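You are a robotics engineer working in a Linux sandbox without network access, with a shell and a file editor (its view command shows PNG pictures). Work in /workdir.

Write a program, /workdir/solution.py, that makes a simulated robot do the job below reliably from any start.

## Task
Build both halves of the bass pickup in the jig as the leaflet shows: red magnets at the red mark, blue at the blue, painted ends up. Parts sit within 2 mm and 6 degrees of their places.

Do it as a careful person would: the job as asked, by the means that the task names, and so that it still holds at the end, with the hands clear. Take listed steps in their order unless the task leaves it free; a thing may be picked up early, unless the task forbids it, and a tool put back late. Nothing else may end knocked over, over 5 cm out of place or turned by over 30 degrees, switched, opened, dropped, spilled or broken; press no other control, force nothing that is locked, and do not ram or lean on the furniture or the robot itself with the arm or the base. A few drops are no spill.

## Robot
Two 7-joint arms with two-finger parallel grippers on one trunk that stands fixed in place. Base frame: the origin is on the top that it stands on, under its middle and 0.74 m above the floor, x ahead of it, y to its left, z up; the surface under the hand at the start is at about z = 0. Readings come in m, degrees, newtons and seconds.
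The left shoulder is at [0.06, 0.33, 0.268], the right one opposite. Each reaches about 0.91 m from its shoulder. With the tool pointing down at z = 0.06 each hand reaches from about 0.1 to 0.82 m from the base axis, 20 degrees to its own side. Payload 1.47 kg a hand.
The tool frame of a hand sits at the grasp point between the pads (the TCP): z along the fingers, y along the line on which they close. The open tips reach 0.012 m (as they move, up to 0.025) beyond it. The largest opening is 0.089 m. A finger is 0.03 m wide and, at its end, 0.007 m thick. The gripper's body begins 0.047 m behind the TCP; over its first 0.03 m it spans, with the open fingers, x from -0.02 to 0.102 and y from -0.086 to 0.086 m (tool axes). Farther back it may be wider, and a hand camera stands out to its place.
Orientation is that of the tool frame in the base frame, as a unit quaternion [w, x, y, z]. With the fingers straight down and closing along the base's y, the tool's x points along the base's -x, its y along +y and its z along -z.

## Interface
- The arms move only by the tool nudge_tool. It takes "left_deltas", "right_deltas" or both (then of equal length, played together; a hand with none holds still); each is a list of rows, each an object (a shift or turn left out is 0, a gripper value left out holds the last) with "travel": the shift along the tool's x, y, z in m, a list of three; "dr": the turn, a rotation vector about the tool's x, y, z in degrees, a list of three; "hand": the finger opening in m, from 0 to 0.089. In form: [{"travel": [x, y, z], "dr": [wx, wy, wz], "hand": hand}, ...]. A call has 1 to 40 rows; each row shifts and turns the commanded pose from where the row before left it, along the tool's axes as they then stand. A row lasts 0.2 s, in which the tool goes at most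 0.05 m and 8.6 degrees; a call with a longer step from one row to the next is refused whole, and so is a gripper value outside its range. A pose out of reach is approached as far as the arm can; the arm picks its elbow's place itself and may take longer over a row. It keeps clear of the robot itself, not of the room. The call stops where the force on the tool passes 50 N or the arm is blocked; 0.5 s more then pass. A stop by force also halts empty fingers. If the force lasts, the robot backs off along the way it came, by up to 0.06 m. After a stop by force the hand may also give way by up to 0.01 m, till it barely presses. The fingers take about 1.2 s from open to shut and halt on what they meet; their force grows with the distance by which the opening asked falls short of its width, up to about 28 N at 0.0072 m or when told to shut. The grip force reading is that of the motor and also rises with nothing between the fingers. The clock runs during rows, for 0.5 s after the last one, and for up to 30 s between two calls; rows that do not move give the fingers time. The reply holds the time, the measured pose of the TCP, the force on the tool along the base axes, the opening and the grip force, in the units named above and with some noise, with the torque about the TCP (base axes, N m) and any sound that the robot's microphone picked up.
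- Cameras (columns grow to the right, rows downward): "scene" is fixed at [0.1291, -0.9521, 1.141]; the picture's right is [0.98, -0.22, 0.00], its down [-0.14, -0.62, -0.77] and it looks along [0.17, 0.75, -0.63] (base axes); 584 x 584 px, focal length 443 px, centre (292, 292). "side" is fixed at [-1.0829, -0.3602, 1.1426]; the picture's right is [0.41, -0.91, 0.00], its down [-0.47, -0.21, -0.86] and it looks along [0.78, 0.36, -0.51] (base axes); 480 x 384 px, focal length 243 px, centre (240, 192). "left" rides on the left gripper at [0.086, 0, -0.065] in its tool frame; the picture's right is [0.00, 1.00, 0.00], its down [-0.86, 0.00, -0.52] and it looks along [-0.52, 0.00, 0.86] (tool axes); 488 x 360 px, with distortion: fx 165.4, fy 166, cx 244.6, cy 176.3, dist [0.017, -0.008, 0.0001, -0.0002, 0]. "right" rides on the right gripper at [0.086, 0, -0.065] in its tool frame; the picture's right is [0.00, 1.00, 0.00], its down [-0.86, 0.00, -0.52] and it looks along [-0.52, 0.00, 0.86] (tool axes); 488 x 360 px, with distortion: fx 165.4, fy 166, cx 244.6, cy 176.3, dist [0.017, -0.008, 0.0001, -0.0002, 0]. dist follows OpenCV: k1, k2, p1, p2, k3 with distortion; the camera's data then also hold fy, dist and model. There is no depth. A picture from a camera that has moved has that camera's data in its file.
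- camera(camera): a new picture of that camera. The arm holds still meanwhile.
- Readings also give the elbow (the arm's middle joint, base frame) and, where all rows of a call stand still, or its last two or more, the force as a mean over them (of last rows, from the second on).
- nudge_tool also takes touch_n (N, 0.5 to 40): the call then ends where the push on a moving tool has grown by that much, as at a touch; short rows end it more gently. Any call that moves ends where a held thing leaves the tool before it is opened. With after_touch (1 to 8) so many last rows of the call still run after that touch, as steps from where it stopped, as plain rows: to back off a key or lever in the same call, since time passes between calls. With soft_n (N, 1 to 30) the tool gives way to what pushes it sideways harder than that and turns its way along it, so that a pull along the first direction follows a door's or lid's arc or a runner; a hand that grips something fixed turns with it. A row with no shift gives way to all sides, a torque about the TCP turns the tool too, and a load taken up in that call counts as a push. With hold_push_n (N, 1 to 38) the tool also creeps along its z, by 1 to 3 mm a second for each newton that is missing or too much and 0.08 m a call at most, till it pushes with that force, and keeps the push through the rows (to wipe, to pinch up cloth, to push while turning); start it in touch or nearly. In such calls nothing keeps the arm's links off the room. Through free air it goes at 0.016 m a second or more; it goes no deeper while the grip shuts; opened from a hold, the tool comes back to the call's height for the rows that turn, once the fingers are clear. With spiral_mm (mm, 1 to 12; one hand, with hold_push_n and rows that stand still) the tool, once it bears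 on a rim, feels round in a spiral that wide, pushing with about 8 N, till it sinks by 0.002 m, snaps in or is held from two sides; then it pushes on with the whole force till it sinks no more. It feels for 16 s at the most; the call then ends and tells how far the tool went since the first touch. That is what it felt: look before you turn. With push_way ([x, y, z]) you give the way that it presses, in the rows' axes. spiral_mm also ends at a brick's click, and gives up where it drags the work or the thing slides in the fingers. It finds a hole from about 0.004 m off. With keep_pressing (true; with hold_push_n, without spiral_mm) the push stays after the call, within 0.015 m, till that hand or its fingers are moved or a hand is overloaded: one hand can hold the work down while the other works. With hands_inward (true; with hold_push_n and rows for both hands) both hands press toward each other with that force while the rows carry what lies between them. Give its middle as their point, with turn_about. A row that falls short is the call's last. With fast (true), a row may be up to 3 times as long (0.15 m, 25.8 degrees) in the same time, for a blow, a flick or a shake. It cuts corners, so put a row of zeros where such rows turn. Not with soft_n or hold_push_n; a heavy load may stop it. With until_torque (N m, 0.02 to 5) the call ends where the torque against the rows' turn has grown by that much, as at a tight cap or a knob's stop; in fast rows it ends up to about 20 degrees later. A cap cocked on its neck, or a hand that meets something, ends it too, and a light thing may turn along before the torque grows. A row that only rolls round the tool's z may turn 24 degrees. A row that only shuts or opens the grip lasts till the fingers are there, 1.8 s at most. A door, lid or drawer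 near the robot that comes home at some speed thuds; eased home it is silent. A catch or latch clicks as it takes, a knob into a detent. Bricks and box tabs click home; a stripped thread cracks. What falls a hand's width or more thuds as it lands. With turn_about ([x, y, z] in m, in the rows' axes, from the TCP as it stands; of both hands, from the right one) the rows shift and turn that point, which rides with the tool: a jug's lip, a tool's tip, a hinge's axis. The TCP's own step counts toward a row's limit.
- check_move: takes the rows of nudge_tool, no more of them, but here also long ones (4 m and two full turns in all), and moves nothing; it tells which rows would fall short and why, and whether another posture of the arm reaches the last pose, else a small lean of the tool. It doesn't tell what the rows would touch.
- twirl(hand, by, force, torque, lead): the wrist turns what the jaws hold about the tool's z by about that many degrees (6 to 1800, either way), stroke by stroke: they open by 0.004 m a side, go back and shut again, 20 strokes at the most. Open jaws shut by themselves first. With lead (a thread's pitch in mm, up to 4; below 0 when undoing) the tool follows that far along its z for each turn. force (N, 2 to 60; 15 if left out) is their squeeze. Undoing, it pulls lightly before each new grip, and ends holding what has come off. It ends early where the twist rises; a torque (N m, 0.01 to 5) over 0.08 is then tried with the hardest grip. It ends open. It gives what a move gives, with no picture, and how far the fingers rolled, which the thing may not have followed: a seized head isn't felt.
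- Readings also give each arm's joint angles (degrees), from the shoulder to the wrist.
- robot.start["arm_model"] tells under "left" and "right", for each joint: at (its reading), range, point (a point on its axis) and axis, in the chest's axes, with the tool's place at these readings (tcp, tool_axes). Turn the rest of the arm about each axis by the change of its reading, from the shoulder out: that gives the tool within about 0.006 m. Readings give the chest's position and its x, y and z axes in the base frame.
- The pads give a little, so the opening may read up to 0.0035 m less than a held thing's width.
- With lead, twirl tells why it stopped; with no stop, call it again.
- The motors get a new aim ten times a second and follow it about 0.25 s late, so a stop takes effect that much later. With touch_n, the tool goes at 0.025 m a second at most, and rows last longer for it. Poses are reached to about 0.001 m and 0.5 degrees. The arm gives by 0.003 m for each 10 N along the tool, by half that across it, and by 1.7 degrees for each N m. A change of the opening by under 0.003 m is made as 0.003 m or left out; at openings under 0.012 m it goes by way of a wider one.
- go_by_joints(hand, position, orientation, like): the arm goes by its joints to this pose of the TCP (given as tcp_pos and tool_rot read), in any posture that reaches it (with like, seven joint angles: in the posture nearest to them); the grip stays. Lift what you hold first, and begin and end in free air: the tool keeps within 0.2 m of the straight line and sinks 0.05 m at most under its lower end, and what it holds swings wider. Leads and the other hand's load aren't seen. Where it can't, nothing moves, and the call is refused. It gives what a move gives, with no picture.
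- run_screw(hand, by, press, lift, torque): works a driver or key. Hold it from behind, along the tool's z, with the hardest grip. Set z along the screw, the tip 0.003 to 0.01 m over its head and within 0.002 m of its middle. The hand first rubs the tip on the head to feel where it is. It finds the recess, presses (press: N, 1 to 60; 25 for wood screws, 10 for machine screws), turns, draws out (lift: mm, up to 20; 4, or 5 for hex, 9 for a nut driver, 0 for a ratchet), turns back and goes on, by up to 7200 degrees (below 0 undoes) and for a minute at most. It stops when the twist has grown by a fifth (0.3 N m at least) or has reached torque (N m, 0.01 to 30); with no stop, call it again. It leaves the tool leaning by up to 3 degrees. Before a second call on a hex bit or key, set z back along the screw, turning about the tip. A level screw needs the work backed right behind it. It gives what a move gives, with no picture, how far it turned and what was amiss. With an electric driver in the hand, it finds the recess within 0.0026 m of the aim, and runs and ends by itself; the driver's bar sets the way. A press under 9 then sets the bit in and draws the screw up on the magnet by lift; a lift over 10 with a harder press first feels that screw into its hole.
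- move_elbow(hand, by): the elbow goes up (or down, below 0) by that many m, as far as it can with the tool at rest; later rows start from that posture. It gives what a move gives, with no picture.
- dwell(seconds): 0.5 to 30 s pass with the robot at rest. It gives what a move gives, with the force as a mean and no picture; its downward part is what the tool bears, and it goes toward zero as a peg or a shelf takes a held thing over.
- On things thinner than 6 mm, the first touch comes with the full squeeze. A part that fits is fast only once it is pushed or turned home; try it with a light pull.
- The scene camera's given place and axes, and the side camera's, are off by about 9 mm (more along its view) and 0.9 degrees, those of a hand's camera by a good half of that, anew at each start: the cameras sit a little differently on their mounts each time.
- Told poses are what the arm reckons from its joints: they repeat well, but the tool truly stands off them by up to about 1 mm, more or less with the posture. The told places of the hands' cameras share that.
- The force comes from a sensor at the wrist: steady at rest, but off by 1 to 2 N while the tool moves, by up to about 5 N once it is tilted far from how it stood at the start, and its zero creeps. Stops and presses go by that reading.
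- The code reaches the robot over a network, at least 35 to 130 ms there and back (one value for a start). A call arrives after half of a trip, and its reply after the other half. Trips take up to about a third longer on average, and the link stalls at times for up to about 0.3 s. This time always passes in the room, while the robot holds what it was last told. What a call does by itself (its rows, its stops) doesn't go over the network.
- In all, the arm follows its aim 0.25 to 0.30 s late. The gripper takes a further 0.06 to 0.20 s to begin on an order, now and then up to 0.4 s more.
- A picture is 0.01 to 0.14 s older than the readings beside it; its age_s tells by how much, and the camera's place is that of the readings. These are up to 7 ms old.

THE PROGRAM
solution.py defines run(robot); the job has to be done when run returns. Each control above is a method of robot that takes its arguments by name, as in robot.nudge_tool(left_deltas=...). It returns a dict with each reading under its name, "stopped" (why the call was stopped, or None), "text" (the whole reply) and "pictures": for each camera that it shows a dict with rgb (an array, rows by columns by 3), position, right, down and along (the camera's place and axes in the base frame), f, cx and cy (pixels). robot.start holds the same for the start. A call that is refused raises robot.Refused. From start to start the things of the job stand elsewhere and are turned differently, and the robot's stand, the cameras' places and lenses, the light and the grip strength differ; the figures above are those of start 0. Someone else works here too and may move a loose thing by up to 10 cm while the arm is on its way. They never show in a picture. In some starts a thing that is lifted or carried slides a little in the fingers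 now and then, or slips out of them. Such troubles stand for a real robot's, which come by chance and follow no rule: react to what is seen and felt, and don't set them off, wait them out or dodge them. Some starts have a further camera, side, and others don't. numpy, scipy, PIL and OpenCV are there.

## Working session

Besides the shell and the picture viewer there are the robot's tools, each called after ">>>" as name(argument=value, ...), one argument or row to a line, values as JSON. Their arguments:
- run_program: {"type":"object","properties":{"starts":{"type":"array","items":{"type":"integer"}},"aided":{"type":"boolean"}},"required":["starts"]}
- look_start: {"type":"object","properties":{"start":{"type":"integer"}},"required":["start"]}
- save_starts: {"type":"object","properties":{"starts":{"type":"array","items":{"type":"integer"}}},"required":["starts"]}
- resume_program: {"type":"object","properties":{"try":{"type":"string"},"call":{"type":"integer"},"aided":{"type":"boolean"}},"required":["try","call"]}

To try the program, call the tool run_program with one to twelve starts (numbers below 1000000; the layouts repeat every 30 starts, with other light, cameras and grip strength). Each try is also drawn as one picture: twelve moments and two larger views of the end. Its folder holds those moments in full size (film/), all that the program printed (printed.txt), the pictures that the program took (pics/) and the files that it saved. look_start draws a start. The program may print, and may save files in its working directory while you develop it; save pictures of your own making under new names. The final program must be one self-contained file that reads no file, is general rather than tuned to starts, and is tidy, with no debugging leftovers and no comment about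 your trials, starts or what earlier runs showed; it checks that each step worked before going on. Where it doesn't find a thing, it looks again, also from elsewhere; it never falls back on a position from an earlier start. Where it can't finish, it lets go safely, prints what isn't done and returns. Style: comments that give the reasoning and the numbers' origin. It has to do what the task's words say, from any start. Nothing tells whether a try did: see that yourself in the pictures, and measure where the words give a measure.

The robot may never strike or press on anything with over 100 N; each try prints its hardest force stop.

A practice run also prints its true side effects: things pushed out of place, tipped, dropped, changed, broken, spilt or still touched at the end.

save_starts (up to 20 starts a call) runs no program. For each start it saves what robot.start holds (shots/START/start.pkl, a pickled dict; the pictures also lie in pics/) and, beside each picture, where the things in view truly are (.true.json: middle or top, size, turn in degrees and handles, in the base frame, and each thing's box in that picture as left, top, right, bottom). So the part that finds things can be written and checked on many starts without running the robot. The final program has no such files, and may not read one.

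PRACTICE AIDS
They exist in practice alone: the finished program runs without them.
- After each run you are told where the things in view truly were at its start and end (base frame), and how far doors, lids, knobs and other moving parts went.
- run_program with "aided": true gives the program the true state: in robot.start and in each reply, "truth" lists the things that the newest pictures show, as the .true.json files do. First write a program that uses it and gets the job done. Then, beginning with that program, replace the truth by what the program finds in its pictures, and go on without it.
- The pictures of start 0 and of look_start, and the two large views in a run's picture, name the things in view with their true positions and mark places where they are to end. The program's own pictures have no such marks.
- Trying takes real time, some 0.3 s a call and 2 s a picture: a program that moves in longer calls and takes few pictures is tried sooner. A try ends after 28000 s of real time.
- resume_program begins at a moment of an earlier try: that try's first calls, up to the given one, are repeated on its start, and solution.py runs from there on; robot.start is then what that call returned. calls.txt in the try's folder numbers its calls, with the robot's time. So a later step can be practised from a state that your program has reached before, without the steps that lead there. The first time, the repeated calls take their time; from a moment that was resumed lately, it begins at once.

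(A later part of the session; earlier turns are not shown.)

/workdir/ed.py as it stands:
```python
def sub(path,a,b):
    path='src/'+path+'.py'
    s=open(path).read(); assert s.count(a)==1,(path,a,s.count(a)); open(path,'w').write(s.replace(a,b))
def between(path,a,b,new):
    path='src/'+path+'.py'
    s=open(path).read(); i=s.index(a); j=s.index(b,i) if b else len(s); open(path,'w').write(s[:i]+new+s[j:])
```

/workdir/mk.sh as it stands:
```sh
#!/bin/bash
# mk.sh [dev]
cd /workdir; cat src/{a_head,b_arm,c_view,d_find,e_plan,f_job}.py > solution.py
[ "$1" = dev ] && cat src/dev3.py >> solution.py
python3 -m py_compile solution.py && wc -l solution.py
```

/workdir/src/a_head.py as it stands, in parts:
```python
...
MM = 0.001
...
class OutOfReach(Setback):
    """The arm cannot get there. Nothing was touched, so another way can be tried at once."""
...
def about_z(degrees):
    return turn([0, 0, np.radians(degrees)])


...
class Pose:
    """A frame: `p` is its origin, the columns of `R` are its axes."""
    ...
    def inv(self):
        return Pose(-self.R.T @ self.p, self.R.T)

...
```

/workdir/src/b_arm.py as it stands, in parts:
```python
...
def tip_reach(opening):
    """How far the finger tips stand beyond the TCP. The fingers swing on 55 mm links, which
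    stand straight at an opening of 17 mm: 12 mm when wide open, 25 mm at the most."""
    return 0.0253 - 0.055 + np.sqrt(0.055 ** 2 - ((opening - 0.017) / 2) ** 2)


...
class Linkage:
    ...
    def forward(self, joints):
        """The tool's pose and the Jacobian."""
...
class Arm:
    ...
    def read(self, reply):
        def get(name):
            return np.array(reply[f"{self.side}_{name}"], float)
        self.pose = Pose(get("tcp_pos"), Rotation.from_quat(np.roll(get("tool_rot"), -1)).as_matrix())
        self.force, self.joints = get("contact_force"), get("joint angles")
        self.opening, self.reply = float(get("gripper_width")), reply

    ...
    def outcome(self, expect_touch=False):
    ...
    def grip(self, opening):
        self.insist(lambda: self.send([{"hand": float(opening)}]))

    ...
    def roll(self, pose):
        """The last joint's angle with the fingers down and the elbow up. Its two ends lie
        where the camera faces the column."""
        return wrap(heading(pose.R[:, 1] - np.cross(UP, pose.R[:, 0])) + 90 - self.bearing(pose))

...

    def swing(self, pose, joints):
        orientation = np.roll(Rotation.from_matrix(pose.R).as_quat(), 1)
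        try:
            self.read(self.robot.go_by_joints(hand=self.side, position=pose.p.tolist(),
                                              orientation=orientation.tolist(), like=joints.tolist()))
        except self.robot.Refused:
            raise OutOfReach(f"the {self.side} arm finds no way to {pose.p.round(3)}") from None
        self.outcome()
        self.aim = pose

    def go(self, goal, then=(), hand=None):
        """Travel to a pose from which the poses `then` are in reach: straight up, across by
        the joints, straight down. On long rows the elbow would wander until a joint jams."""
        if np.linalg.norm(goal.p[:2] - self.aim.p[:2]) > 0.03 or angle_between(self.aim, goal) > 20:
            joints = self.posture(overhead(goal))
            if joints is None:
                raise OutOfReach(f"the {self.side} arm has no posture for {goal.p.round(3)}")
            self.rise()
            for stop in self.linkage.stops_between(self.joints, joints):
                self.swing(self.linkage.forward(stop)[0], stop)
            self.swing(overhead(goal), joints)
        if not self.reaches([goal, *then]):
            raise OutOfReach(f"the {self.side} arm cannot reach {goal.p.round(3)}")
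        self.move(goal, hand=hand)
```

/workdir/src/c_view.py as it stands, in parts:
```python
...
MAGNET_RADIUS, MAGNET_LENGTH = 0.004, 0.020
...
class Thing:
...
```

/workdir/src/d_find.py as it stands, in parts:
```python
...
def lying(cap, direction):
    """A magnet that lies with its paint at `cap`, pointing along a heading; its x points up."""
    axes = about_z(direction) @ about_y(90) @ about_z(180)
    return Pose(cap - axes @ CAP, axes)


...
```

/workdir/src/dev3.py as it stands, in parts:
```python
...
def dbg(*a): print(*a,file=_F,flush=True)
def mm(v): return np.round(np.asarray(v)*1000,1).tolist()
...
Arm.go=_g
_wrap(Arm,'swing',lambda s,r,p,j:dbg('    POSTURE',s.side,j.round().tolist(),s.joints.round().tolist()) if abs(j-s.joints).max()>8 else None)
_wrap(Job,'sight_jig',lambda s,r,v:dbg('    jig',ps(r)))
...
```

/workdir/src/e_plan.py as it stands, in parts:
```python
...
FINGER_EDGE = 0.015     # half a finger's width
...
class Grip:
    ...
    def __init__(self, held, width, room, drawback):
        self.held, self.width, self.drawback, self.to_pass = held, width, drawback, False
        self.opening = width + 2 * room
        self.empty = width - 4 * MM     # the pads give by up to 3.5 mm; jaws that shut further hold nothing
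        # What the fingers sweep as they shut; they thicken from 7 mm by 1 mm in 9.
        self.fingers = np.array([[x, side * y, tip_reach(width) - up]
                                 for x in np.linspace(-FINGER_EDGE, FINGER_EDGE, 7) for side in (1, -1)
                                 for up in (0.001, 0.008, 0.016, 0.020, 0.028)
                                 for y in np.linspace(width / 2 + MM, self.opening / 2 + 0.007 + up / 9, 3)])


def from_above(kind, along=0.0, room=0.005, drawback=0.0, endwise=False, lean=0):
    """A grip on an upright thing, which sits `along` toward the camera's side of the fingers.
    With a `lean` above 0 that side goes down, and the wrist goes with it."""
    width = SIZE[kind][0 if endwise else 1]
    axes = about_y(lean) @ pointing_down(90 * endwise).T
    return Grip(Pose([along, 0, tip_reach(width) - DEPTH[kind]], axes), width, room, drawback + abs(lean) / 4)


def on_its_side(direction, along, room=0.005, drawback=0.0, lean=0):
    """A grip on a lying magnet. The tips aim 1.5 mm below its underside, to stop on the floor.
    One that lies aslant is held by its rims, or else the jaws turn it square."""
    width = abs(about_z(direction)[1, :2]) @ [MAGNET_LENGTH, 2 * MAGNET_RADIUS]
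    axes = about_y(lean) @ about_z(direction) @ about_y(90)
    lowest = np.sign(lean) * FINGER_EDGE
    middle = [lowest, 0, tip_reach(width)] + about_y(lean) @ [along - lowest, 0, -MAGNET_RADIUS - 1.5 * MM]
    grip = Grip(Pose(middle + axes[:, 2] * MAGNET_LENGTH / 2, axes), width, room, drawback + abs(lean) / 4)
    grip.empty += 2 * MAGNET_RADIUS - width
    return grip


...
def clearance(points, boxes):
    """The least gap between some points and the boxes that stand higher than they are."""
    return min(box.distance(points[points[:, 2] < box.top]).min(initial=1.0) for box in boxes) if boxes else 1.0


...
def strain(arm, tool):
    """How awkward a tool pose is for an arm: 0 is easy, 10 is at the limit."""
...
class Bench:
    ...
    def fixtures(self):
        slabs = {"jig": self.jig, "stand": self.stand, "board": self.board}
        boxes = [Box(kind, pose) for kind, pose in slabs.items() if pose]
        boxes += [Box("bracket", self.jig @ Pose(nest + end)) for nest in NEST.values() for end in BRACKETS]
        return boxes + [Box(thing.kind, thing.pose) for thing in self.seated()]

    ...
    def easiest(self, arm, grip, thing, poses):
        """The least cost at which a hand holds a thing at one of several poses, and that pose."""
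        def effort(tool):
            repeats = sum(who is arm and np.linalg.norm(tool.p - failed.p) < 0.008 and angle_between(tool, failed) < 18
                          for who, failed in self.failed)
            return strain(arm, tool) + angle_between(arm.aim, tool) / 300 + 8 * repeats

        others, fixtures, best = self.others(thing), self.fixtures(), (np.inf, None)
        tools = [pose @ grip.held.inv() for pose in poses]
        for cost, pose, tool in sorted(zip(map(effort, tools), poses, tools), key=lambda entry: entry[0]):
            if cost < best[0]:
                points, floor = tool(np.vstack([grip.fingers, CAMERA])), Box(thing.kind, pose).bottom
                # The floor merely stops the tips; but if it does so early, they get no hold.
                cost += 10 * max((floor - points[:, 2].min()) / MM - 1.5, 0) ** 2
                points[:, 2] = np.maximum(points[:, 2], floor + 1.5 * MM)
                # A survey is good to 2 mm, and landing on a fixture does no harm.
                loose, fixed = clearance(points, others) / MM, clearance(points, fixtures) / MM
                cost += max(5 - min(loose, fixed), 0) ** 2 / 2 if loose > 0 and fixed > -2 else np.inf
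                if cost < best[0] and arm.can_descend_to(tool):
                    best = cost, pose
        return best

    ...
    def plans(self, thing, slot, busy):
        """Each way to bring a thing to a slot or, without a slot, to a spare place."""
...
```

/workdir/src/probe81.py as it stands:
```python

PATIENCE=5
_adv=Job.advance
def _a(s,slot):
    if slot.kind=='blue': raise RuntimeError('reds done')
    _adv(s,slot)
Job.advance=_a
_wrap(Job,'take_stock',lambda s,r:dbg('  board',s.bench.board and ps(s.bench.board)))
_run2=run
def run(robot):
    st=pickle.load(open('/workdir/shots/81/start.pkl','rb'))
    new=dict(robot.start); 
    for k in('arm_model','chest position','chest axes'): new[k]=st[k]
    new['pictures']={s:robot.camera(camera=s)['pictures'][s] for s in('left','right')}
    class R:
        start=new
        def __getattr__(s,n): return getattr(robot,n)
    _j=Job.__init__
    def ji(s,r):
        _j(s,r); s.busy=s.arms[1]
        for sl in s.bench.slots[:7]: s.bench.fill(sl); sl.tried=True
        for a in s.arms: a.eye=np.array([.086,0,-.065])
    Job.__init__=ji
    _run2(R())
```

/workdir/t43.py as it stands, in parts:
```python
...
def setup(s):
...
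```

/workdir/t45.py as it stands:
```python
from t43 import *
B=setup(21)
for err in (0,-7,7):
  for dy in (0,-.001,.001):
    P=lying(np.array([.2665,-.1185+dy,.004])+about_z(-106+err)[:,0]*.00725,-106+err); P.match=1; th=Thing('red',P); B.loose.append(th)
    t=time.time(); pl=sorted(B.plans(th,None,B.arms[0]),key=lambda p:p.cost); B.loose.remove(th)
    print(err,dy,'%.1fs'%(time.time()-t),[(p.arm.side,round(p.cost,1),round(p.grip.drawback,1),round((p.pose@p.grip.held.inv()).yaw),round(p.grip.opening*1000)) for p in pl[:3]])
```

```bash
cd /workdir && python3 - <<'E'
from ed import *
between('e_plan','''        self.fingers = np.array([[x, side * y''','''

def from_above''','''        x, side, up, out = np.meshgrid(np.linspace(-FINGER_EDGE, FINGER_EDGE, 7), (1, -1),
                                       np.linspace(0.001, 0.028, 10), (0, 0.5, 1))
        y = width / 2 + MM + out * (room + 0.006 + up / 9)
        self.fingers = np.stack([x, side * y, tip_reach(width) - up], -1).reshape(-1, 3)
''')
sub('e_plan','''                # A survey is good to 2 mm, and landing on a fixture does no harm.
                loose, fixed = clearance(points, others) / MM, clearance(points, fixtures) / MM
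''','''                # A survey is good to 2 mm. Landing on a fixture does no harm, and within the last
                # 2.5 mm of the way it does not even spoil the grip.
                loose = clearance(points, others) / MM
                fixed = clearance(points - 2.5 * MM * tool.R[:, 2], fixtures) / MM
''')
between('b_arm','    def swing(self, pose, joints):','    def go(self','''    def swing(self, pose, joints, may_split=True):
        """A long arc may stray further from the straight line than the robot allows; its halves do not."""
        orientation = np.roll(Rotation.from_matrix(pose.R).as_quat(), 1)
        try:
            self.read(self.robot.go_by_joints(hand=self.side, position=pose.p.tolist(),
                                              orientation=orientation.tolist(), like=joints.tolist()))
        except self.robot.Refused:
            if not may_split:
                raise OutOfReach(f"the {self.side} arm finds no way to {pose.p.round(3)}") from None
            halfway = (self.joints + joints) / 2
            self.swing(self.linkage.forward(halfway)[0], halfway, False)
            self.swing(pose, joints, False)
        self.outcome()
        self.aim = pose

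''')
s=open('src/dev3.py').read().replace("lambda s,r,p,j:dbg('    POSTURE'","lambda s,r,p,j,*a:dbg('    POSTURE'"); open('src/dev3.py','w').write(s)
E
python3 t45.py | sed 's/np.float64//g'
(python3 t5b.py > v/t5_c.txt 2>&1 &  python3 t43.py v/mc_a.pkl $(seq 0 29) > v/mc_a.txt; wait); cat v/mc_a.txt | tr ' ' '\n' | grep -E '^(XX|[A-Z][2-9][0-9])' | sort | uniq -c | tr '\n' ' '; echo
diff <(sed 's/ t [0-9.]*$//' v/t5_v2.txt) <(sed 's/ t [0-9.]*$//' v/t5_c.txt); tail -3 v/t5_c.txt; grep -n -B3 -A3 -i refus runs/048_start81/calls.txt | head -30
```

```text
0 0 0.8s [('left', (17.8), (6.2), 84, 21), ('left', (18.1), (6.2), -96, 21), ('left', (19.8), (8.2), 84, 16)]
0 -0.001 0.8s [('left', (23.0), (6.2), 84, 21), ('left', (23.3), (6.2), -96, 21), ('left', (24.2), (4.8), 84, 21)]
0 0.001 0.9s [('left', (16.1), (8.8), 84, 21), ('right', (17.6), (8.8), 84, 21), ('left', (18.1), (10.8), 84, 16)]
-7 0 0.8s [('left', (18.5), (7.0), 84, 23), ('left', (18.8), (7.0), -96, 23), ('left', (20.5), (9.0), 84, 18)]
-7 -0.001 0.8s [('left', (23.7), (7.0), 84, 23), ('left', (24.0), (7.0), -96, 23), ('left', (25.7), (5.4), 84, 23)]
-7 0.001 0.8s [('left', (16.8), (9.4), 84, 23), ('right', (18.3), (9.4), 84, 23), ('left', (18.8), (11.4), 84, 18)]
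7 0 0.9s [('left', (17.1), (5.6), 84, 19), ('left', (17.4), (5.6), -96, 19), ('left', (19.1), (7.6), 84, 14)]
7 -0.001 0.9s [('left', (22.3), (5.6), 84, 19), ('left', (22.6), (5.6), -96, 19), ('left', (22.8), (4.0), 84, 19)]
7 0.001 0.9s [('left', (15.4), (8.0), 84, 19), ('right', (16.8), (8.0), 84, 19), ('left', (17.4), (10.0), 84, 14)]
      1 A26       2 A27       1 D20       3 D21       1 D22       1 D37       3 XX 
1,3c1,3
< 0 L1 L0 L1 L0 R14(6) R16(8) -- -- R0 R4 -- -- L4 L3 leaf 74
< 1 L0 R1 R0 R0 R0 L1 L6 L!5(3) L~1 L0 L0 L3 L4(3) L2 R2 leaf 51
< 2 L1 L0 L1 L1 R5(3) R4(3) R4(3) R5(3) R1 R1 R2 R2 L3 R3 leaf 51
---
> 0 L1 L0 L1 L0 R15(6) R21(8) -- -- R0 R4 -- -- L4 L3 leaf 74
> 1 L0 R1 R0 R0 R0 L1 L6 L!6(3) L~1 L0 L0 L3 L4(3) L2 R2 leaf 51
> 2 L1 L0 L1 L1 R5(3) R4(3) R4(3) R4(3) R1 R1 R2 R2 L3 R3 leaf 51
5,7c5,7
< 4 L1 L1 L1 L1 L0 L0 R1 L!7(1) L~0 L0 L0 L~1 R8(3) L3 L4 leaf 1000
< 5 L0 L2 L0 L2 R1 R1 R7(3) R9(6) R4(3) R4(3) R10(6) R17(6) R2 L4 leaf 1000
< 6 L1 R2 R1 R1 R1 L1 L3 L6(3) L0 L0 L1 L!7(3) L~0 L1 L2 leaf 64
---
> 4 L1 L1 L1 L1 L0 L0 R1 L!5(1) L~1 L0 L0 L~1 R8(3) L3 L4 leaf 1000
> 5 L0 L2 L0 L2 R1 R1 R7(3) R11(6) R4(3) R4(3) R10(6) R21(6) R2 L4 leaf 1000
> 6 L1 R2 R1 R2(1) R1 L1 L3 L5(3) L0 L0 L1 L!7(3) L~0 L1 L2 leaf 64
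9c9
< 8 L0 R1 R0 R1 R0 L6 L6(3) -- L0 L1 -- -- L1 R2 leaf 46
---
> 8 L0 R1 R0 R1 R0 L6(3) L5 -- L0 L1 -- -- L1 R2 leaf 46
13c13
< 12 L0 R1 R0 R1 R0 L1 R!1(0) R~1 -- R0 L~1 L4 R!12(4) R~0 R1 R2 leaf 42
---
> 12 L0 R1 R0 R1 R0 L1 R!2(0) R~1 -- R0 L~1 L4 R!11(5) R~0 R1 R2 leaf 42
18,19c18,19
< 16 R2 R!8(4) R4(3) R1 L!10(7) L1 L0 L0 L~1 XX L0 L0 L7(6) L~9 L2 L2 leaf 62
< 17 L0 R1 R0 R0 R0 R0 L1 L8(6) L9(3) L10(3) L17(3) R!1(0) R~1 R1 R2 leaf 54
---
> 16 R2 R8(4) R1 L!10(7) L1 L0 L0 L~1 XX L0 L0 L7(6) L~9 L2 L2 leaf 62
> 17 L0 R1 R0 R0 R0 R0 L1 L11(6) L8(3) L10(3) L17(3) R!2(1) R~1 R1 R2 leaf 54
23c23
< 21 L0 L0 L0 L0 R~1 R1 R4(3) R9(6) R0 R0 R3 R~6 R1 R2 leaf 40
---
> 21 L0 L0 L0 L0 R~1 R1 R4(3) R9(3) R0 R0 R3 R~6 R1 R2 leaf 40
25c25
< 23 L0 L0 L0 L1 R1 R4(3) R4(3) -- R3 R!0(0) R~0 -- -- R1 L2 leaf 56
---
> 23 L0 L0 L0 L1 R1 R4(3) R4(3) -- R3 R!1(0) R~0 -- -- R1 L2 leaf 56
27 L0 R2 R0 R1 R0 R0 R0 R7(3) R0 R1 R2 R3 R2 L3 leaf 69 t 10.3
28 L0 L1 L0 L1 L0 L0 L1 L!2(0) L~1 L0 L0 L0 R2 R4 R6(4) leaf 87 t 10.2
29 L1 L1 L1 L7(1) R1 R0 R0 R3(3) R0 R0 R0 R7(6) R2 R2 leaf 1000 t 7.1
```

```bash
cd /workdir && python3 - <<'E'
from ed import *
sub('e_plan','''np.linspace(0.001, 0.028, 10), (0, 0.5, 1))''','''(0.001, 0.008, 0.016, 0.020, 0.028), (0, 0.5, 1))''')
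sub('e_plan','''                # A survey is good to 2 mm. Landing on a fixture does no harm, and within the last
                # 2.5 mm of the way it does not even spoil the grip.
                loose = clearance(points, others) / MM
                fixed = clearance(points - 2.5 * MM * tool.R[:, 2], fixtures) / MM
''','''                # A survey is good to 2 mm, and landing on a fixture does no harm.
                loose, fixed = clearance(points, others) / MM, clearance(points, fixtures) / MM
''')
sub('e_plan','''    grip.empty += 2 * MAGNET_RADIUS - width
''','''    grip.empty += 2 * MAGNET_RADIUS - width
    grip.fingers[:, 2] = grip.fingers[:, 2].clip(None, tip_reach(width) - 3 * MM)   # stopped there, they still hold
''')
E
python3 t45.py | sed 's/np.float64//g'
(python3 t5b.py > v/t5_c.txt 2>&1 &  python3 t43.py v/mc_a.pkl $(seq 0 29) > v/mc_a.txt; wait); cat v/mc_a.txt | tr ' ' '\n' | grep -E '^(XX|[A-Z][2-9][0-9])' | sort | uniq -c | tr '\n' ' '; echo
diff <(sed 's/ t [0-9.]*$//' v/t5_v2.txt) <(sed 's/ t [0-9.]*$//' v/t5_c.txt); grep -n "look #" runs/048_start81/dbg.txt | sed -n 30,50p; grep -n REFUSED runs/048_start81/dbg.txt;  sed -n 325,560p runs/048_start81/calls.txt | awk '{printf "%s:%s:%s ", $1,$2,substr($4,1,3)}'
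```

```text
0 0 0.7s [('left', (17.3), (8.8), 84, 21), ('right', (18.8), (8.8), 84, 21), ('left', (19.3), (10.8), 84, 16)]
0 -0.001 0.6s [('left', (21.8), (8.8), 84, 21), ('right', (23.3), (8.8), 84, 21), ('left', (23.8), (10.8), 84, 16)]
0 0.001 0.7s [('left', (16.4), (8.8), 84, 21), ('left', (17.4), (10.8), 84, 16), ('right', (17.9), (8.8), 84, 21)]
-7 0 0.6s [('left', (18.0), (9.4), 84, 23), ('right', (19.5), (9.4), 84, 23), ('left', (20.0), (11.4), 84, 18)]
-7 -0.001 0.6s [('left', (22.5), (9.4), 84, 23), ('right', (24.1), (9.4), 84, 23), ('left', (24.5), (11.4), 84, 18)]
-7 0.001 0.6s [('left', (17.5), (9.4), 84, 23), ('left', (18.5), (11.4), 84, 18), ('right', (19.0), (9.4), 84, 23)]
7 0 0.7s [('left', (16.6), (8.0), 84, 19), ('right', (18.1), (8.0), 84, 19), ('left', (18.6), (10.0), 84, 14)]
7 -0.001 0.6s [('left', (21.1), (8.0), 84, 19), ('right', (22.6), (8.0), 84, 19), ('left', (23.1), (10.0), 84, 14)]
7 0.001 0.7s [('left', (15.2), (8.0), 84, 19), ('left', (16.3), (10.0), 84, 14), ('right', (16.7), (8.0), 84, 19)]
      1 A20       1 A26       2 A27       1 A28       3 D21       1 D22       2 D23       1 D24       1 D37       3 XX 
2c2
< 1 L0 R1 R0 R0 R0 L1 L6 L!5(3) L~1 L0 L0 L3 L4(3) L2 R2 leaf 51
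---
> 1 L0 R1 R0 R0 R0 L1 L6 L!6(4) L~1 L0 L0 L3 L4(3) L2 R2 leaf 51
5c5
< 4 L1 L1 L1 L1 L0 L0 R1 L!7(1) L~0 L0 L0 L~1 R8(3) L3 L4 leaf 1000
---
> 4 L1 L1 L1 L1 L0 L0 R1 L!5(1) L~1 L0 L0 L~1 R8(3) L3 L4 leaf 1000
13c13
< 12 L0 R1 R0 R1 R0 L1 R!1(0) R~1 -- R0 L~1 L4 R!12(4) R~0 R1 R2 leaf 42
---
> 12 L0 R1 R0 R1 R0 L1 R!2(0) R~1 -- R0 L~1 L4 R!11(5) R~0 R1 R2 leaf 42
19c19
< 17 L0 R1 R0 R0 R0 R0 L1 L8(6) L9(3) L10(3) L17(3) R!1(0) R~1 R1 R2 leaf 54
---
> 17 L0 R1 R0 R0 R0 R0 L1 L8(6) L9(3) L10(3) L17(3) R!2(1) R~1 R1 R2 leaf 54
25c25
< 23 L0 L0 L0 L1 R1 R4(3) R4(3) -- R3 R!0(0) R~0 -- -- R1 L2 leaf 56
---
> 23 L0 L0 L0 L1 R1 R4(3) R4(3) -- R3 R!1(0) R~0 -- -- R1 L2 leaf 56
60:  look #29 audit t 486
61:  look #30 audit t 487
76:  look #31 take t 501
81:  look #32 sweep t 514
82:  look #33 sweep t 518
83:  look #34 sweep t 522
84:  look #35 sweep t 525
90:  look #36 sweep t 534
91:  look #37 sweep t 537
92:  look #38 sweep t 541
93:  look #39 sweep t 544
95:  look #40 sweep t 552
96:  look #41 sweep t 555
97:  look #42 sweep t 558
99:  look #43 sweep t 561
100:  look #44 audit t 564
101:  look #45 audit t 565
106:  look #46 audit t 569
107:  look #47 audit t 570
122:  look #48 take t 583
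127:  look #49 sweep t 596
85:    REFUSED go_by_joints it found no way there; nothing moved
325:349.3:go_ 326:350.1:nud 327:350.1:cam 328:350.2:cam 329:354.6:go_ 330:354.6:che 331:356.6:nud 332:356.7:cam 333:358.0:go_ 334:358.1:che 335:358.9:nud 336:359.0:cam 337:360.6:go_ 338:360.6:che 339:361.4:nud 340:361.5:cam 341:363.6:go_ 342:363.7:che 343:365.3:nud 344:365.4:cam 345:369.1:go_ 346:369.1:che 347:370.8:nud 348:373.7:go_ 349:373.7:che 350:375.1:nud 351:375.2:cam 352:376.6:go_ 353:376.7:che 354:377.5:nud 355:377.6:cam 356:379.7:go_ 357:379.7:che 358:381.4:nud 359:381.4:cam 360:383.4:go_ 361:383.4:che 362:385.0:nud 363:385.1:cam 364:387.0:go_ 365:387.0:che 366:388.0:nud 367:388.1:cam 368:388.1:che 369:389.1:nud 370:391.7:go_ 371:391.8:che 372:392.6:nud 373:392.7:cam 374:392.7:che 375:393.6:nud 376:396.2:go_ 377:396.3:che 378:397.1:nud 379:397.1:cam 380:397.4:che 381:398.2:nud 382:400.4:go_ 383:402.0:go_ 384:403.5:go_ 385:404.6:go_ 386:405.7:go_ 387:409.0:go_ 388:409.0:che 389:409.8:nud 390:414.5:go_ 391:414.6:che 392:415.5:nud 393:415.5:cam 394:415.6:che 395:416.4:nud 396:418.9:go_ 397:419.0:che 398:419.8:nud 399:419.9:cam 400:419.9:che 401:420.8:nud 402:423.5:go_ 403:423.6:che 404:424.4:nud 405:424.5:cam 406:424.8:che 407:425.6:nud 408:427.7:go_ 409:427.8:che 410:428.6:nud 411:428.7:cam 412:428.8:che 413:429.8:nud 414:429.8:cam 415:429.9:che 416:430.8:nud 417:432.1:go_ 418:432.1:che 419:432.9:nud 420:433.0:cam 421:433.1:che 422:434.1:nud 423:434.1:cam 424:440.0:che 425:440.8:nud 426:444.9:go_ 427:445.0:che 428:446.8:nud 429:446.8:cam 430:447.7:nud 431:450.0:nud 432:450.1:che 433:451.2:nud 434:453.1:go_ 435:453.2:che 436:455.0:nud 437:455.1:cam 438:456.4:go_ 439:456.4:che 440:457.3:nud 441:457.3:cam 442:458.8:go_ 443:458.9:che 444:459.7:nud 445:459.8:cam 446:461.3:go_ 447:461.3:che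 448:462.1:nud 449:462.2:cam 450:465.9:go_ 451:465.9:che 452:466.8:nud 453:469.7:go_ 454:469.7:che 455:470.5:nud 456:470.6:cam 457:472.2:go_ 458:472.2:che 459:473.0:nud 460:473.1:cam 461:474.5:go_ 462:474.6:che 463:475.4:nud 464:475.5:cam 465:476.8:go_ 466:476.8:che 467:477.7:nud 468:477.7:cam 469:480.4:go_ 470:480.5:che 471:481.3:nud 472:481.3:cam 473:481.4:che 474:482.4:nud 475:482.5:cam 476:482.6:che 477:483.4:nud 478:485.0:go_ 479:485.0:che 480:485.9:nud 481:485.9:cam 482:486.0:che 483:487.0:nud 484:487.1:cam 485:493.5:che 486:494.3:nud 487:499.6:go_ 488:499.7:che 489:501.1:nud 490:501.1:cam 491:502.0:nud 492:504.3:nud 493:504.4:che 494:505.4:nud 495:512.0:go_ 496:512.1:che 497:514.1:nud 498:514.2:cam 499:516.1:go_ 500:516.2:che 501:517.8:nud 502:517.9:cam 503:519.9:go_ 504:519.9:che 505:521.6:nud 506:521.6:cam 507:523.8:go_ 508:523.9:che 509:524.7:nud 510:524.8:cam 511:528.6:go_ 512:528.6:che 513:529.5:nud 514:533.6:go_ 515:533.6:che 516:534.5:nud 517:534.5:cam 518:535.7:go_ 519:535.8:che 520:536.6:nud 521:536.6:cam 522:538.9:go_ 523:539.0:che 524:540.6:nud 525:540.6:cam 526:542.8:go_ 527:542.8:che 528:544.5:nud 529:544.5:cam 530:547.4:go_ 531:547.5:che 532:548.3:nud 533:551.2:go_ 534:551.2:che 535:552.1:nud 536:552.1:cam 537:553.7:go_ 538:553.8:che 539:554.6:nud 540:554.6:cam 541:556.7:go_ 542:556.8:che 543:558.4:nud 544:558.5:cam 545:559.8:go_ 546:559.8:che 547:560.6:nud 548:560.7:cam 549:563.3:go_ 550:563.4:che 551:564.2:nud 552:564.2:cam 553:564.3:che 554:565.3:nud 555:565.4:cam 556:565.5:che 557:566.3:nud 558:567.9:go_ 559:568.0:che 560:568.8:nud 
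```

```bash
cd /workdir && cat > t45.py <<'E'
from t43 import *
B=setup(21); B.jig=Pose([.2619,-.1945,.018],about_z(-5.6)); B.board=Pose([.276,-.0142,.008])
P=lying(np.array([.2682,-.1241,.004])-about_z(-106)[:,0]*.00275,-106); P.match=1; th=Thing('red',P); B.loose.append(th)
print(ps(P) if 0 else P.p,P([0,0,-.01]))
pl=sorted(B.plans(th,None,B.arms[0]),key=lambda p:p.cost)
F=B.fixtures()
for p in pl[:8]:
    tool=p.pose@p.grip.held.inv(); pts=tool(p.grip.fingers); pts[:,2]=np.maximum(pts[:,2],.0015)
    print(p.arm.side,'%.1f %.1f'%(p.cost,p.grip.drawback),'yaw %.0f tilt %.0f'%(tool.yaw,tool.tilt),(tool.p*1000).round(1),'open %.0f'%(p.grip.opening*1000),'jig %.1f board %.1f'%(clearance(pts,F[:1])*1000,clearance(pts,F[2:3])*1000), 'strain %.1f'%strain(p.arm,tool))
E
python3 t45.py
```

```text
[ 0.268 -0.124  0.004] [ 0.271 -0.114  0.004]
left 15.9 7.8 yaw 84 tilt 27 [ 270.9 -115.1   27.8] open 21 jig 3.9 board 1.1 strain 0.0
left 16.9 9.8 yaw 84 tilt 27 [ 270.9 -115.1   27.8] open 16 jig 3.9 board 1.3 strain 0.0
right 17.0 7.8 yaw 84 tilt 27 [ 270.9 -115.1   27.8] open 21 jig 3.9 board 1.1 strain 0.1
left 18.0 9.3 yaw 84 tilt 27 [ 270.6 -118.1   27.8] open 21 jig 0.9 board 4.1 strain 0.0
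right 18.1 9.8 yaw 84 tilt 27 [ 270.9 -115.1   27.8] open 16 jig 3.9 board 1.3 strain 0.1
right 19.2 9.3 yaw 84 tilt 27 [ 270.6 -118.1   27.8] open 21 jig 0.9 board 4.1 strain 0.2
left 20.0 11.3 yaw 84 tilt 27 [ 270.6 -118.1   27.8] open 16 jig 0.9 board 4.3 strain 0.0
right 21.2 11.3 yaw 84 tilt 27 [ 270.6 -118.1   27.8] open 16 jig 0.9 board 4.3 strain 0.2
```

```bash
cd /workdir && ./mk.sh dev; sed 's/s.busy=s.arms\[1\]/s.busy=s.arms[0]; s.sweeps=2/' src/probe81.py >> solution.py
```

```text
1926 solution.py
```

>>> resume_program(
  try="048_start81",
  call=513,
  aided=true,
)

```text
start 81: the program ran to its end; ended at 713 s after 183 calls; force stops 0; side effects: none; picture: runs/049_start81/film.png
truly, at the start (base frame, m): pickup jig middle [0.262, -0.194, 0.012], turned -6.0 degrees; brass base plate middle [0.209, 0.03, 0.017], turned -87.0 degrees; wound coil middle [0.25, 0.134, 0.008], turned 25.0 degrees; pickup cover middle [0.332, 0.096, 0.012], turned 54.0 degrees; north pole magnet middle [0.202, -0.376, 0.01], turned 103.0 degrees; brass base plate middle [0.209, -0.06, 0.017], turned -92.0 degrees; wound coil middle [0.273, -0.06, 0.016], turned -85.0 degrees; pickup cover middle [0.337, -0.06, 0.015], turned -96.0 degrees; south pole magnet middle [0.19, -0.465, 0.004], turned 87.0 degrees; pickup leaflet middle [0.485, -0.194, 0.133], turned -89.0 degrees; coil board middle [0.275, -0.015, 0.008], turned -90.0 degrees; screw carton middle [0.635, 0.105, 0.02], turned -96.0 degrees; power plug middle [0.417, 0.216, 0.009], turned -90.0 degrees; blue tour t-shirt middle [0.291, -0.787, 0.046], its own corners (two of the hem, then the upper outer ends) [[0.334, -0.688, 0.002], [0.315, -0.72, 0.002], [0.252, -0.69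, 0.031], [0.265, -0.691, 0.004]], the middle of its top edge [0.27, -0.845, 0.079], 12% lying open; power lead middle [0.558, 0.236, 0.006]; power plug middle [0.417, 0.256, 0.009], turned -90.0 degrees
truly, at the end (base frame, m): pickup jig middle [0.262, -0.194, 0.012], turned -6.0 degrees; brass base plate middle [0.3, -0.22, 0.019], turned -6.0 degrees; wound coil middle [0.225, -0.168, 0.028], turned -6.0 degrees; pickup cover middle [0.332, 0.096, 0.012], turned 54.0 degrees; north pole magnet middle [0.218, -0.167, 0.03], turned -36.0 degrees; north pole magnet middle [0.23, -0.169, 0.03], turned 101.0 degrees; north pole magnet middle [0.206, -0.166, 0.03], turned 109.0 degrees; north pole magnet middle [0.243, -0.17, 0.03], turned -167.0 degrees; brass base plate middle [0.225, -0.168, 0.019], turned -6.0 degrees; wound coil middle [0.299, -0.22, 0.028], turned -6.0 degrees; pickup cover middle [0.337, -0.06, 0.015], turned -96.0 degrees; south pole magnet middle [0.19, -0.465, 0.004], turned 87.0 degrees; coil board middle [0.275, -0.015, 0.008], turned -90.0 degrees; magnet stand middle [0.26, -0.45, 0.009], turned -90.0 degrees; pickup leaflet middle [0.485, -0.194, 0.133], turned -89.0 degrees; patch plug middle [0.198, 0.216, 0.011], turned -90.0 degrees
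Traceback (most recent call last):
  File "solution.py", line 1924, in run
    try: _run(robot)
         ~~~~^^^^^^^
  File "solution.py", line 1839, in run
    job.build()
    ~~~~~~~~~^^
  File "solution.py", line 1811, in build
    self.advance(self.bench.missing()[0])
    ~~~~~~~~~~~~^^^^^^^^^^^^^^^^^^^^^^^^^
  File "solution.py", line 1931, in _a
    if slot.kind=='blue': raise RuntimeError('reds done')
                          ^^^^^^^^^^^^^^^^^^^^^^^^^^^^^^^
RuntimeError: reds done
```

```bash
cd /workdir && cp v/final_v2.py.txt solution.py; grep -v "look #\|seated\|  jig\|coil blue\|loose blue\|loose cover\|done audit\|done recover" runs/049_start81/dbg.txt | cut -c1-200 | head -50
```

```text
    POSTURE left [-47.0, 2.0, -2.0, 114.0, 5.0, 70.0, -102.0] [-56.0, 2.0, 8.0, 114.0, 5.0, 70.0, -102.0]
  cal right [-1.1, -1.0, -5.5] [-0.23  0.17  0.12] [262.9, -193.6, 18.0] yaw -6.1 tilt 0.0 m 0.93 s 0.98
    POSTURE right [-132.0, 3.0, 0.0, 101.0, -0.0, 75.0, -62.0] [-123.0, 3.0, -9.0, 101.0, 1.0, 76.0, -62.0]
  cal left [1.1, 1.0, -8.8] [0.3  0.32 0.51] [261.9, -194.4, 18.0] yaw -5.8 tilt 0.0 m 0.90 s 0.99
  loose red [268.4, -124.7, 4.0] yaw 81.2 tilt 90.0 m 0.64 s 1.00
  board [274.8, -15.8, 8.0] yaw 179.9 tilt 0.0
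PLAN a red magnet at the red mark ASIDE left red cost 19.8 drawback 8.5 [268.4, -124.7, 4.0] yaw 81.2 tilt 90.0 m 0.64 s 1.00 real 561
    part [267.3, -125.6, 4.0] yaw 80.8 tilt 90.0 m 0.81 s 1.00 TRUE d [0.5, -0.1, 0.0] yaw 164.0 tilt 90
  done take
PLAN a red magnet at the red mark ASIDE left red cost 16.4 drawback 8.0 [267.3, -125.6, 4.0] yaw 80.8 tilt 90.0 m 0.81 s 1.00 real 577
    part [267.1, -125.7, 4.0] yaw 78.4 tilt 90.0 m 0.77 s 1.00 TRUE d [0.5, -0.3, 0.0] yaw 164.0 tilt 90
    feel True short [0.1, -0.2, -3.4] p [270.0, -118.3, 30.9] f [0.0, -0.3, 1.3] w 22.0
    grip p [270.0, -118.3, 30.8] f [0.3, -0.2, 0.3] w 7.7
    held [-19.0, -2.2, 20.5] yaw -0.0 tilt 63.7
  done take
    feel True short [1.9, 0.6, -3.5] p [310.3, -165.8, 48.9] f [0.4, -0.1, 0.8] w 7.7
    grip p [310.3, -166.0, 49.6] f [0.3, -0.1, 0.3] w 18.9
  done put_aside
PLAN a red magnet at the red mark  left red cost 0.8 drawback 0.0 [304.7, -171.8, 22.0] yaw -9.2 tilt 90.0 m 1.00 s -1.00 real 622
    part [307.8, -173.0, 22.0] yaw 64.0 tilt 90.0 m 0.96 s 1.00 TRUE d [0.6, 0.2, 0.0] yaw 158.0 tilt 90
  done take
PLAN a red magnet at the red mark  left red cost 0.4 drawback 0.0 [307.8, -173.0, 22.0] yaw 64.0 tilt 90.0 m 0.96 s 1.00 real 635
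    part [308.1, -173.6, 22.0] yaw 68.1 tilt 90.0 m 1.00 s 1.00 TRUE d [0.9, -0.3, 0.0] yaw 158.0 tilt 90
    feel True short [0.1, -0.6, -1.9] p [318.8, -148.9, 43.5] f [0.7, -0.1, 1.2] w 18.9
    grip p [318.8, -148.9, 43.4] f [0.5, -0.1, 0.5] w 7.7
    held [27.0, 0.0, 21.4] yaw 0.0 tilt 90.0
  done take
    offer red [280.7, -32.8, 107.1] yaw 90.1 tilt 40.1 m 1.00 s 1.00 moved [0.9, -1.1, -0.7] yaw 0.0 tilt 0.0
    offer red [280.8, -32.7, 106.8] yaw 90.1 tilt 40.1 m 0.95 s 1.00 moved [-0.1, -0.0, -0.3] yaw 0.0 tilt 0.0
    feel False short [-0.1, -0.4, -0.4] p [281.2, -35.2, 126.3] f [-0.3, -0.2, 2.5] w 17.7
    grip p [280.8, -35.0, 126.1] f [-0.5, 0.0, 2.4] w 7.7
    held [10.6, 0.0, 16.5] yaw 180.0 tilt 0.0
    grip p [279.9, -0.1, 100.0] f [0.6, -0.3, 0.4] w 17.7
    POSTURE left [-132.0, 3.0, 0.0, 101.0, 0.0, 75.0, -62.0] [-116.0, 4.0, -16.0, 101.0, 1.0, 76.0, -63.0]
  done hand_over
    load [10.4, 0.0, 16.5] yaw -180.0 tilt 0.0 m 0.75 blind TRUE d [0.3, -0.2, -1.2] yaw -172.0 tilt 0
    coil red [-0.6, -0.0, 0.0] -0.02 m 1.00 s 0.46
    settle miss [0.3, -0.1, -0.4] -0.03
    feel False short [0.1, 0.0, 0.7] p [232.7, -168.4, 65.5] f [0.0, 0.0, -0.3] w 7.7
    TRY red 0 True
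    grip p [232.7, -168.4, 65.5] f [-0.2, -0.1, -0.3] w 14.9
    coil red [-0.4, -0.1, 0.0] 0.57 m 0.96 s 0.95
  done seat
Traceback (most recent call last):
  File "solution.py", line 1924, in run
    try: _run(robot)
         ~~~~^^^^^^^
  File "solution.py", line 1839, in run
    job.build()
    ~~~~~~~~~^^
```

```bash
cd /workdir && ./mk.sh && wc -l solution.py && awk 'length>120' solution.py | wc -l && python3 -m pyflakes solution.py 2>&1 | head; cp solution.py v/final_v3.py.txt; md5sum solution.py v/final_v3.py.txt; diff <(cat v/final_v2.py.txt) solution.py | head -400
```

```text
1842 solution.py
1842 solution.py
0
python3.13: No module named pyflakes
5c08a7f1793722f5250f92cb11a9f45d  solution.py
5c08a7f1793722f5250f92cb11a9f45d  v/final_v3.py.txt
353c353,354
<     def swing(self, pose, joints):
---
>     def swing(self, pose, joints, may_split=True):
>         """A long arc may stray further from the straight line than the robot allows; its halves do not."""
359c360,364
<             raise OutOfReach(f"the {self.side} arm finds no way to {pose.p.round(3)}") from None
---
>             if not may_split:
>                 raise OutOfReach(f"the {self.side} arm finds no way to {pose.p.round(3)}") from None
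>             halfway = (self.joints + joints) / 2
>             self.swing(self.linkage.forward(halfway)[0], halfway, False)
>             self.swing(pose, joints, False)
458a464
> GREEN = unit([-1.0, 0.6, 0.2])
570c576
<         "jig": (0.190, 0.130, 0.018), "stand": (0.140, 0.096, 0.018),
---
>         "jig": (0.190, 0.130, 0.018), "stand": (0.140, 0.096, 0.018), "board": (0.186, 0.176, 0.008),
578c584
< JIG_TOP, BOARD_TOP, RISER_TOP, STAND_HOLE_FLOOR = SIZE["jig"][2], 0.008, 0.016, 0.012
---
> JIG_TOP, BOARD_TOP, RISER_TOP, STAND_HOLE_FLOOR = SIZE["jig"][2], SIZE["board"][2], 0.016, 0.012
592a599
>     "board": oblong(0.182, 0.172, GREEN),       # its felt
653a661
>         self.set_aside = False
1005a1014,1027
> def find_board(views):
>     """The board that the parts are laid out on: the largest green patch, if it has its size."""
>     patches = []
>     for view in views:
>         grid, colours, seen = bench_picture(view, BOARD_TOP, 2 * MM)
>         r, g, b = np.moveaxis(colours, -1, 0)
>         blobs = ndimage.label(ndimage.binary_opening(seen & (g > 1.15 * r) & (g > b)))[0]
>         patches.append(grid[blobs == np.bincount(blobs.ravel(), minlength=2)[1:].argmax() + 1][:, :2])
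>     middle, _, yaw = cv2.minAreaRect(max(patches, key=len).astype(np.float32))
>     guesses = [Pose([*middle, BOARD_TOP], about_z(yaw + quarter)) for quarter in (0, 90)]
>     pose = best_fit(nearest_views(views, guesses[0].p), flat_shape("board"), guesses, leeway(4, 4, 0.5, 0, 0, 3))
>     return pose.at_height(BOARD_TOP) if pose.match > 0.6 else None
> 
> 
1031,1032c1053
<         r, g, _ = colour_at(close, arc(cap * [1, 1, 0] + UP * BOARD_TOP, 0.012, ANY)[:, :3])
<         floor = max(floor_under(pose.p), BOARD_TOP if g > 1.3 * r else 0)      # the board is green
---
>         floor = floor_under(pose.p)
1060a1082
>         self.empty = width - 4 * MM     # the pads give by up to 3.5 mm; jaws that shut further hold nothing
1062,1065c1084,1087
<         self.fingers = np.array([[x, side * y, tip_reach(width) - up]
<                                  for x in np.linspace(-FINGER_EDGE, FINGER_EDGE, 7) for side in (1, -1)
<                                  for up in (0.001, 0.008, 0.016, 0.028)
<                                  for y in np.linspace(width / 2 + MM, self.opening / 2 + 0.007 + up / 9, 3)])
---
>         x, side, up, out = np.meshgrid(np.linspace(-FINGER_EDGE, FINGER_EDGE, 7), (1, -1),
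>                                        (0.001, 0.008, 0.016, 0.020, 0.028), (0, 0.5, 1))
>         y = width / 2 + MM + out * (room + 0.006 + up / 9)
>         self.fingers = np.stack([x, side * y, tip_reach(width) - up], -1).reshape(-1, 3)
1077,1078c1099,1101
<     """A grip on a lying magnet. The tips aim 1.5 mm below its underside, to stop on the floor."""
<     width = MAGNET_LENGTH if direction % 180 else 2 * MAGNET_RADIUS
---
>     """A grip on a lying magnet. The tips aim 1.5 mm below its underside, to stop on the floor.
>     One that lies aslant is held by its rims, or else the jaws turn it square."""
>     width = abs(about_z(direction)[1, :2]) @ [MAGNET_LENGTH, 2 * MAGNET_RADIUS]
1082c1105,1108
<     return Grip(Pose(middle + axes[:, 2] * MAGNET_LENGTH / 2, axes), width, room, drawback + abs(lean) / 4)
---
>     grip = Grip(Pose(middle + axes[:, 2] * MAGNET_LENGTH / 2, axes), width, room, drawback + abs(lean) / 4)
>     grip.empty += 2 * MAGNET_RADIUS - width
>     grip.fingers[:, 2] = grip.fingers[:, 2].clip(None, tip_reach(width) - 3 * MM)   # stopped there, they still hold
>     return grip
1090,1092c1116,1119
< def grips_for(thing, to_slot, floor):
<     """A lean takes the wrist away from an arm's column. It spoils the view and the hold, so
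<     steep ones, and any on a coil or cover, only serve to fetch a thing to a spare place."""
---
> def grips_for(thing, to_slot, floor, wall):
>     """A lean takes the wrist away from an arm's column, and a finger's corner into a gap. It spoils
>     the view and the hold, so steep ones, and any on a coil or cover, only serve to fetch a thing
>     to a spare place. So do grips that are square to the nearest wall, but not to a magnet."""
1101,1103c1128,1134
<             for direction, odd in ((0, 0), (90, 1), (180, 0)):
<                 grips += [on_its_side(direction, along, room, tight + odd) for along in (0, OVER_EDGE, -OVER_EDGE)]
<                 grips += [on_its_side(direction, np.sign(lean) * OVER_EDGE, room, tight + odd, lean) for lean in leans]
---
>             slant = wrap(heading(wall.axes[:, 0]) - heading(thing.pose.R[:, 2]), 90)
>             for quarter, skew in itertools.product(range(4), (0, slant)):
>                 direction, odd = 90 * quarter + skew, tight + quarter % 2 + abs(skew) / 10
>                 grips += [on_its_side(direction, along, room, odd + 100 * abs(along))
>                           for along in (0, 0.007, -0.007, OVER_EDGE, -OVER_EDGE)]
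>                 grips += [on_its_side(direction, np.sign(lean) * (OVER_EDGE + off * MM), room, odd + abs(off) / 2, lean)
>                           for lean in leans for off in (0, 2, -3)]
1185c1216,1217
<         self.arms, self.jig, self.stand, self.loose = arms, None, None, []
---
>         self.arms, self.loose = arms, []
>         self.jig = self.stand = self.board = None
1220c1252,1253
<         boxes = [Box("jig", self.jig), *([Box("stand", self.stand)] if self.stand else [])]
---
>         slabs = {"jig": self.jig, "stand": self.stand, "board": self.board}
>         boxes = [Box(kind, pose) for kind, pose in slabs.items() if pose]
1236a1270,1272
>     def nearest_wall(self, thing):
>         return min(self.fixtures(), key=lambda box: abs(box.distance(thing.pose.p)[0]))
> 
1240,1241c1276,1277
<             wall = min(self.fixtures(), key=lambda box: abs(box.distance(thing.pose.p)[0]))
<             return [Pose(thing.pose.p, wall.axes).spun(degrees) for degrees in range(0, 360, 15)]
---
>             square = Pose(thing.pose.p, self.nearest_wall(thing).axes)
>             return [square.spun(degrees) for degrees in range(0, 360, 15)]
1299c1335
<         grips = grips_for(thing, slot, self.floor_under(thing.pose.p + UP * 0.004))
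---
>         grips = grips_for(thing, slot, self.floor_under(thing.pose.p + UP * 0.004), self.nearest_wall(thing))
1323,1325c1359
<             movable = [thing for thing in things
<                        if np.linalg.norm((self.jig(SPARE_SPOTS) - thing.pose.p)[:, :2], axis=1).min() > 0.015]
<             aside = min((plan for thing in movable for plan in self.plans(thing, None, busy)),
---
>             aside = min((plan for thing in things if not thing.set_aside for plan in self.plans(thing, None, busy)),
1452c1486
<         """Find the jig, the stand and every part that is not in its place yet."""
---
>         """Find the jig, the stand, the board and every part that is not in its place yet."""
1462c1496
<         bench.stand = find_stand(views) or bench.stand
---
>         bench.stand, bench.board = find_stand(views) or bench.stand, find_board(views) or bench.board
1537c1571
<             for top in np.add([floor] if floor else [0, BOARD_TOP, RISER_TOP], SIZE["plate"][2]):
---
>             for top in np.add([floor] if floor > BOARD_TOP else [0, BOARD_TOP, RISER_TOP], SIZE["plate"][2]):
1555c1589
<         if not -4 * MM < arm.opening - grip.width < 2 * MM:     # the pads give by up to 3.5 mm
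---
>         if not grip.empty < arm.opening < grip.width + 2 * MM:
1573c1607,1608
<             if np.linalg.norm(seen.p - hold.p) < 0.012 and angle_between(seen, hold) < 25:
---
>             # Which grips fit between a lying magnet and a wall depends closely on the angle between them.
>             if np.linalg.norm(seen.p - hold.p) < 0.012 and angle_between(seen, hold) < (8 if thing.lies else 25):
1633c1668
<         if view.arm.opening < self.grip.width - 4 * MM:
---
>         if view.arm.opening < self.grip.empty:
1724c1759
<         thing.pose, target.match = target, 1.0
---
>         thing.pose, thing.set_aside, target.match = target, True, 1.0
1751c1786
<             if arm.opening < self.grip.width - 4 * MM:
---
>             if arm.opening < self.grip.empty:
```

```bash
cd /workdir && python3 - <<'E'
import ast,re,collections
s=open('solution.py').read()
t=ast.parse(s)
names=collections.Counter(re.findall(r'[A-Za-z_]\w*',s))
defs=set()
for n in ast.walk(t):
    if isinstance(n,(ast.FunctionDef,ast.ClassDef)): defs.add(n.name)
    elif isinstance(n,ast.Name) and isinstance(n.ctx,ast.Store): defs.add(n.id)
    elif isinstance(n,ast.Attribute) and isinstance(n.ctx,ast.Store): defs.add(n.attr)
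    elif isinstance(n,(ast.Import,ast.ImportFrom)):
        for a in n.names: defs.add((a.asname or a.name).split('.')[0])
print([d for d in defs if names[d]<2])
E
grep -nE "open\(|pickle|truth|debug|trial|earlier run" solution.py | head; sed -n 1,60p solution.py
```

```text
['run', '__call__', '__matmul__']
"""Builds both halves of the bass pickup in the jig.

The leaflet's order is: a brass plate into each nest, a coil on each plate, four red magnets
into the coil at the red mark and four blue ones into the other, painted ends up, and a cover
over each coil.

Everything is found with the hands' cameras, since the fixed ones are too far away for holes
with under a millimetre of play. A sweep along the bench finds the jig and the loose parts;
a look from close by precedes each grip. Over the jig, the held part and its place are measured
in the same picture, the part is lowered by touch, and two more pictures check that it sits.
A part that lies on its side is passed from hand to hand to stand it up. After any setback
(a slip, a thing that was moved, a part that will not go in) the bench is surveyed anew.
"""
import contextlib
import copy
import itertools

import cv2
import numpy as np
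from scipy import ndimage
from scipy.optimize import least_squares
from scipy.spatial.transform import Rotation

MM = 0.001
UP = np.array([0.0, 0.0, 1.0])


class Setback(Exception):
    """A step did not work; whoever catches this looks again and tries anew."""


class Slip(Setback):
    """A part has left the hand."""


class Jolt(Setback):
    """A move was stopped by force."""


class OutOfReach(Setback):
    """The arm cannot get there. Nothing was touched, so another way can be tried at once."""


# --------------------------------------------------------------------------- geometry

def turn(vector):
    """Rotation matrix of a rotation vector (radians)."""
    return cv2.Rodrigues(np.asarray(vector, float))[0]


def turn_vector(matrix):
    return Rotation.from_matrix(matrix).as_rotvec()


def about_z(degrees):
    return turn([0, 0, np.radians(degrees)])


def about_y(degrees):
    return turn([0, np.radians(degrees), 0])
```

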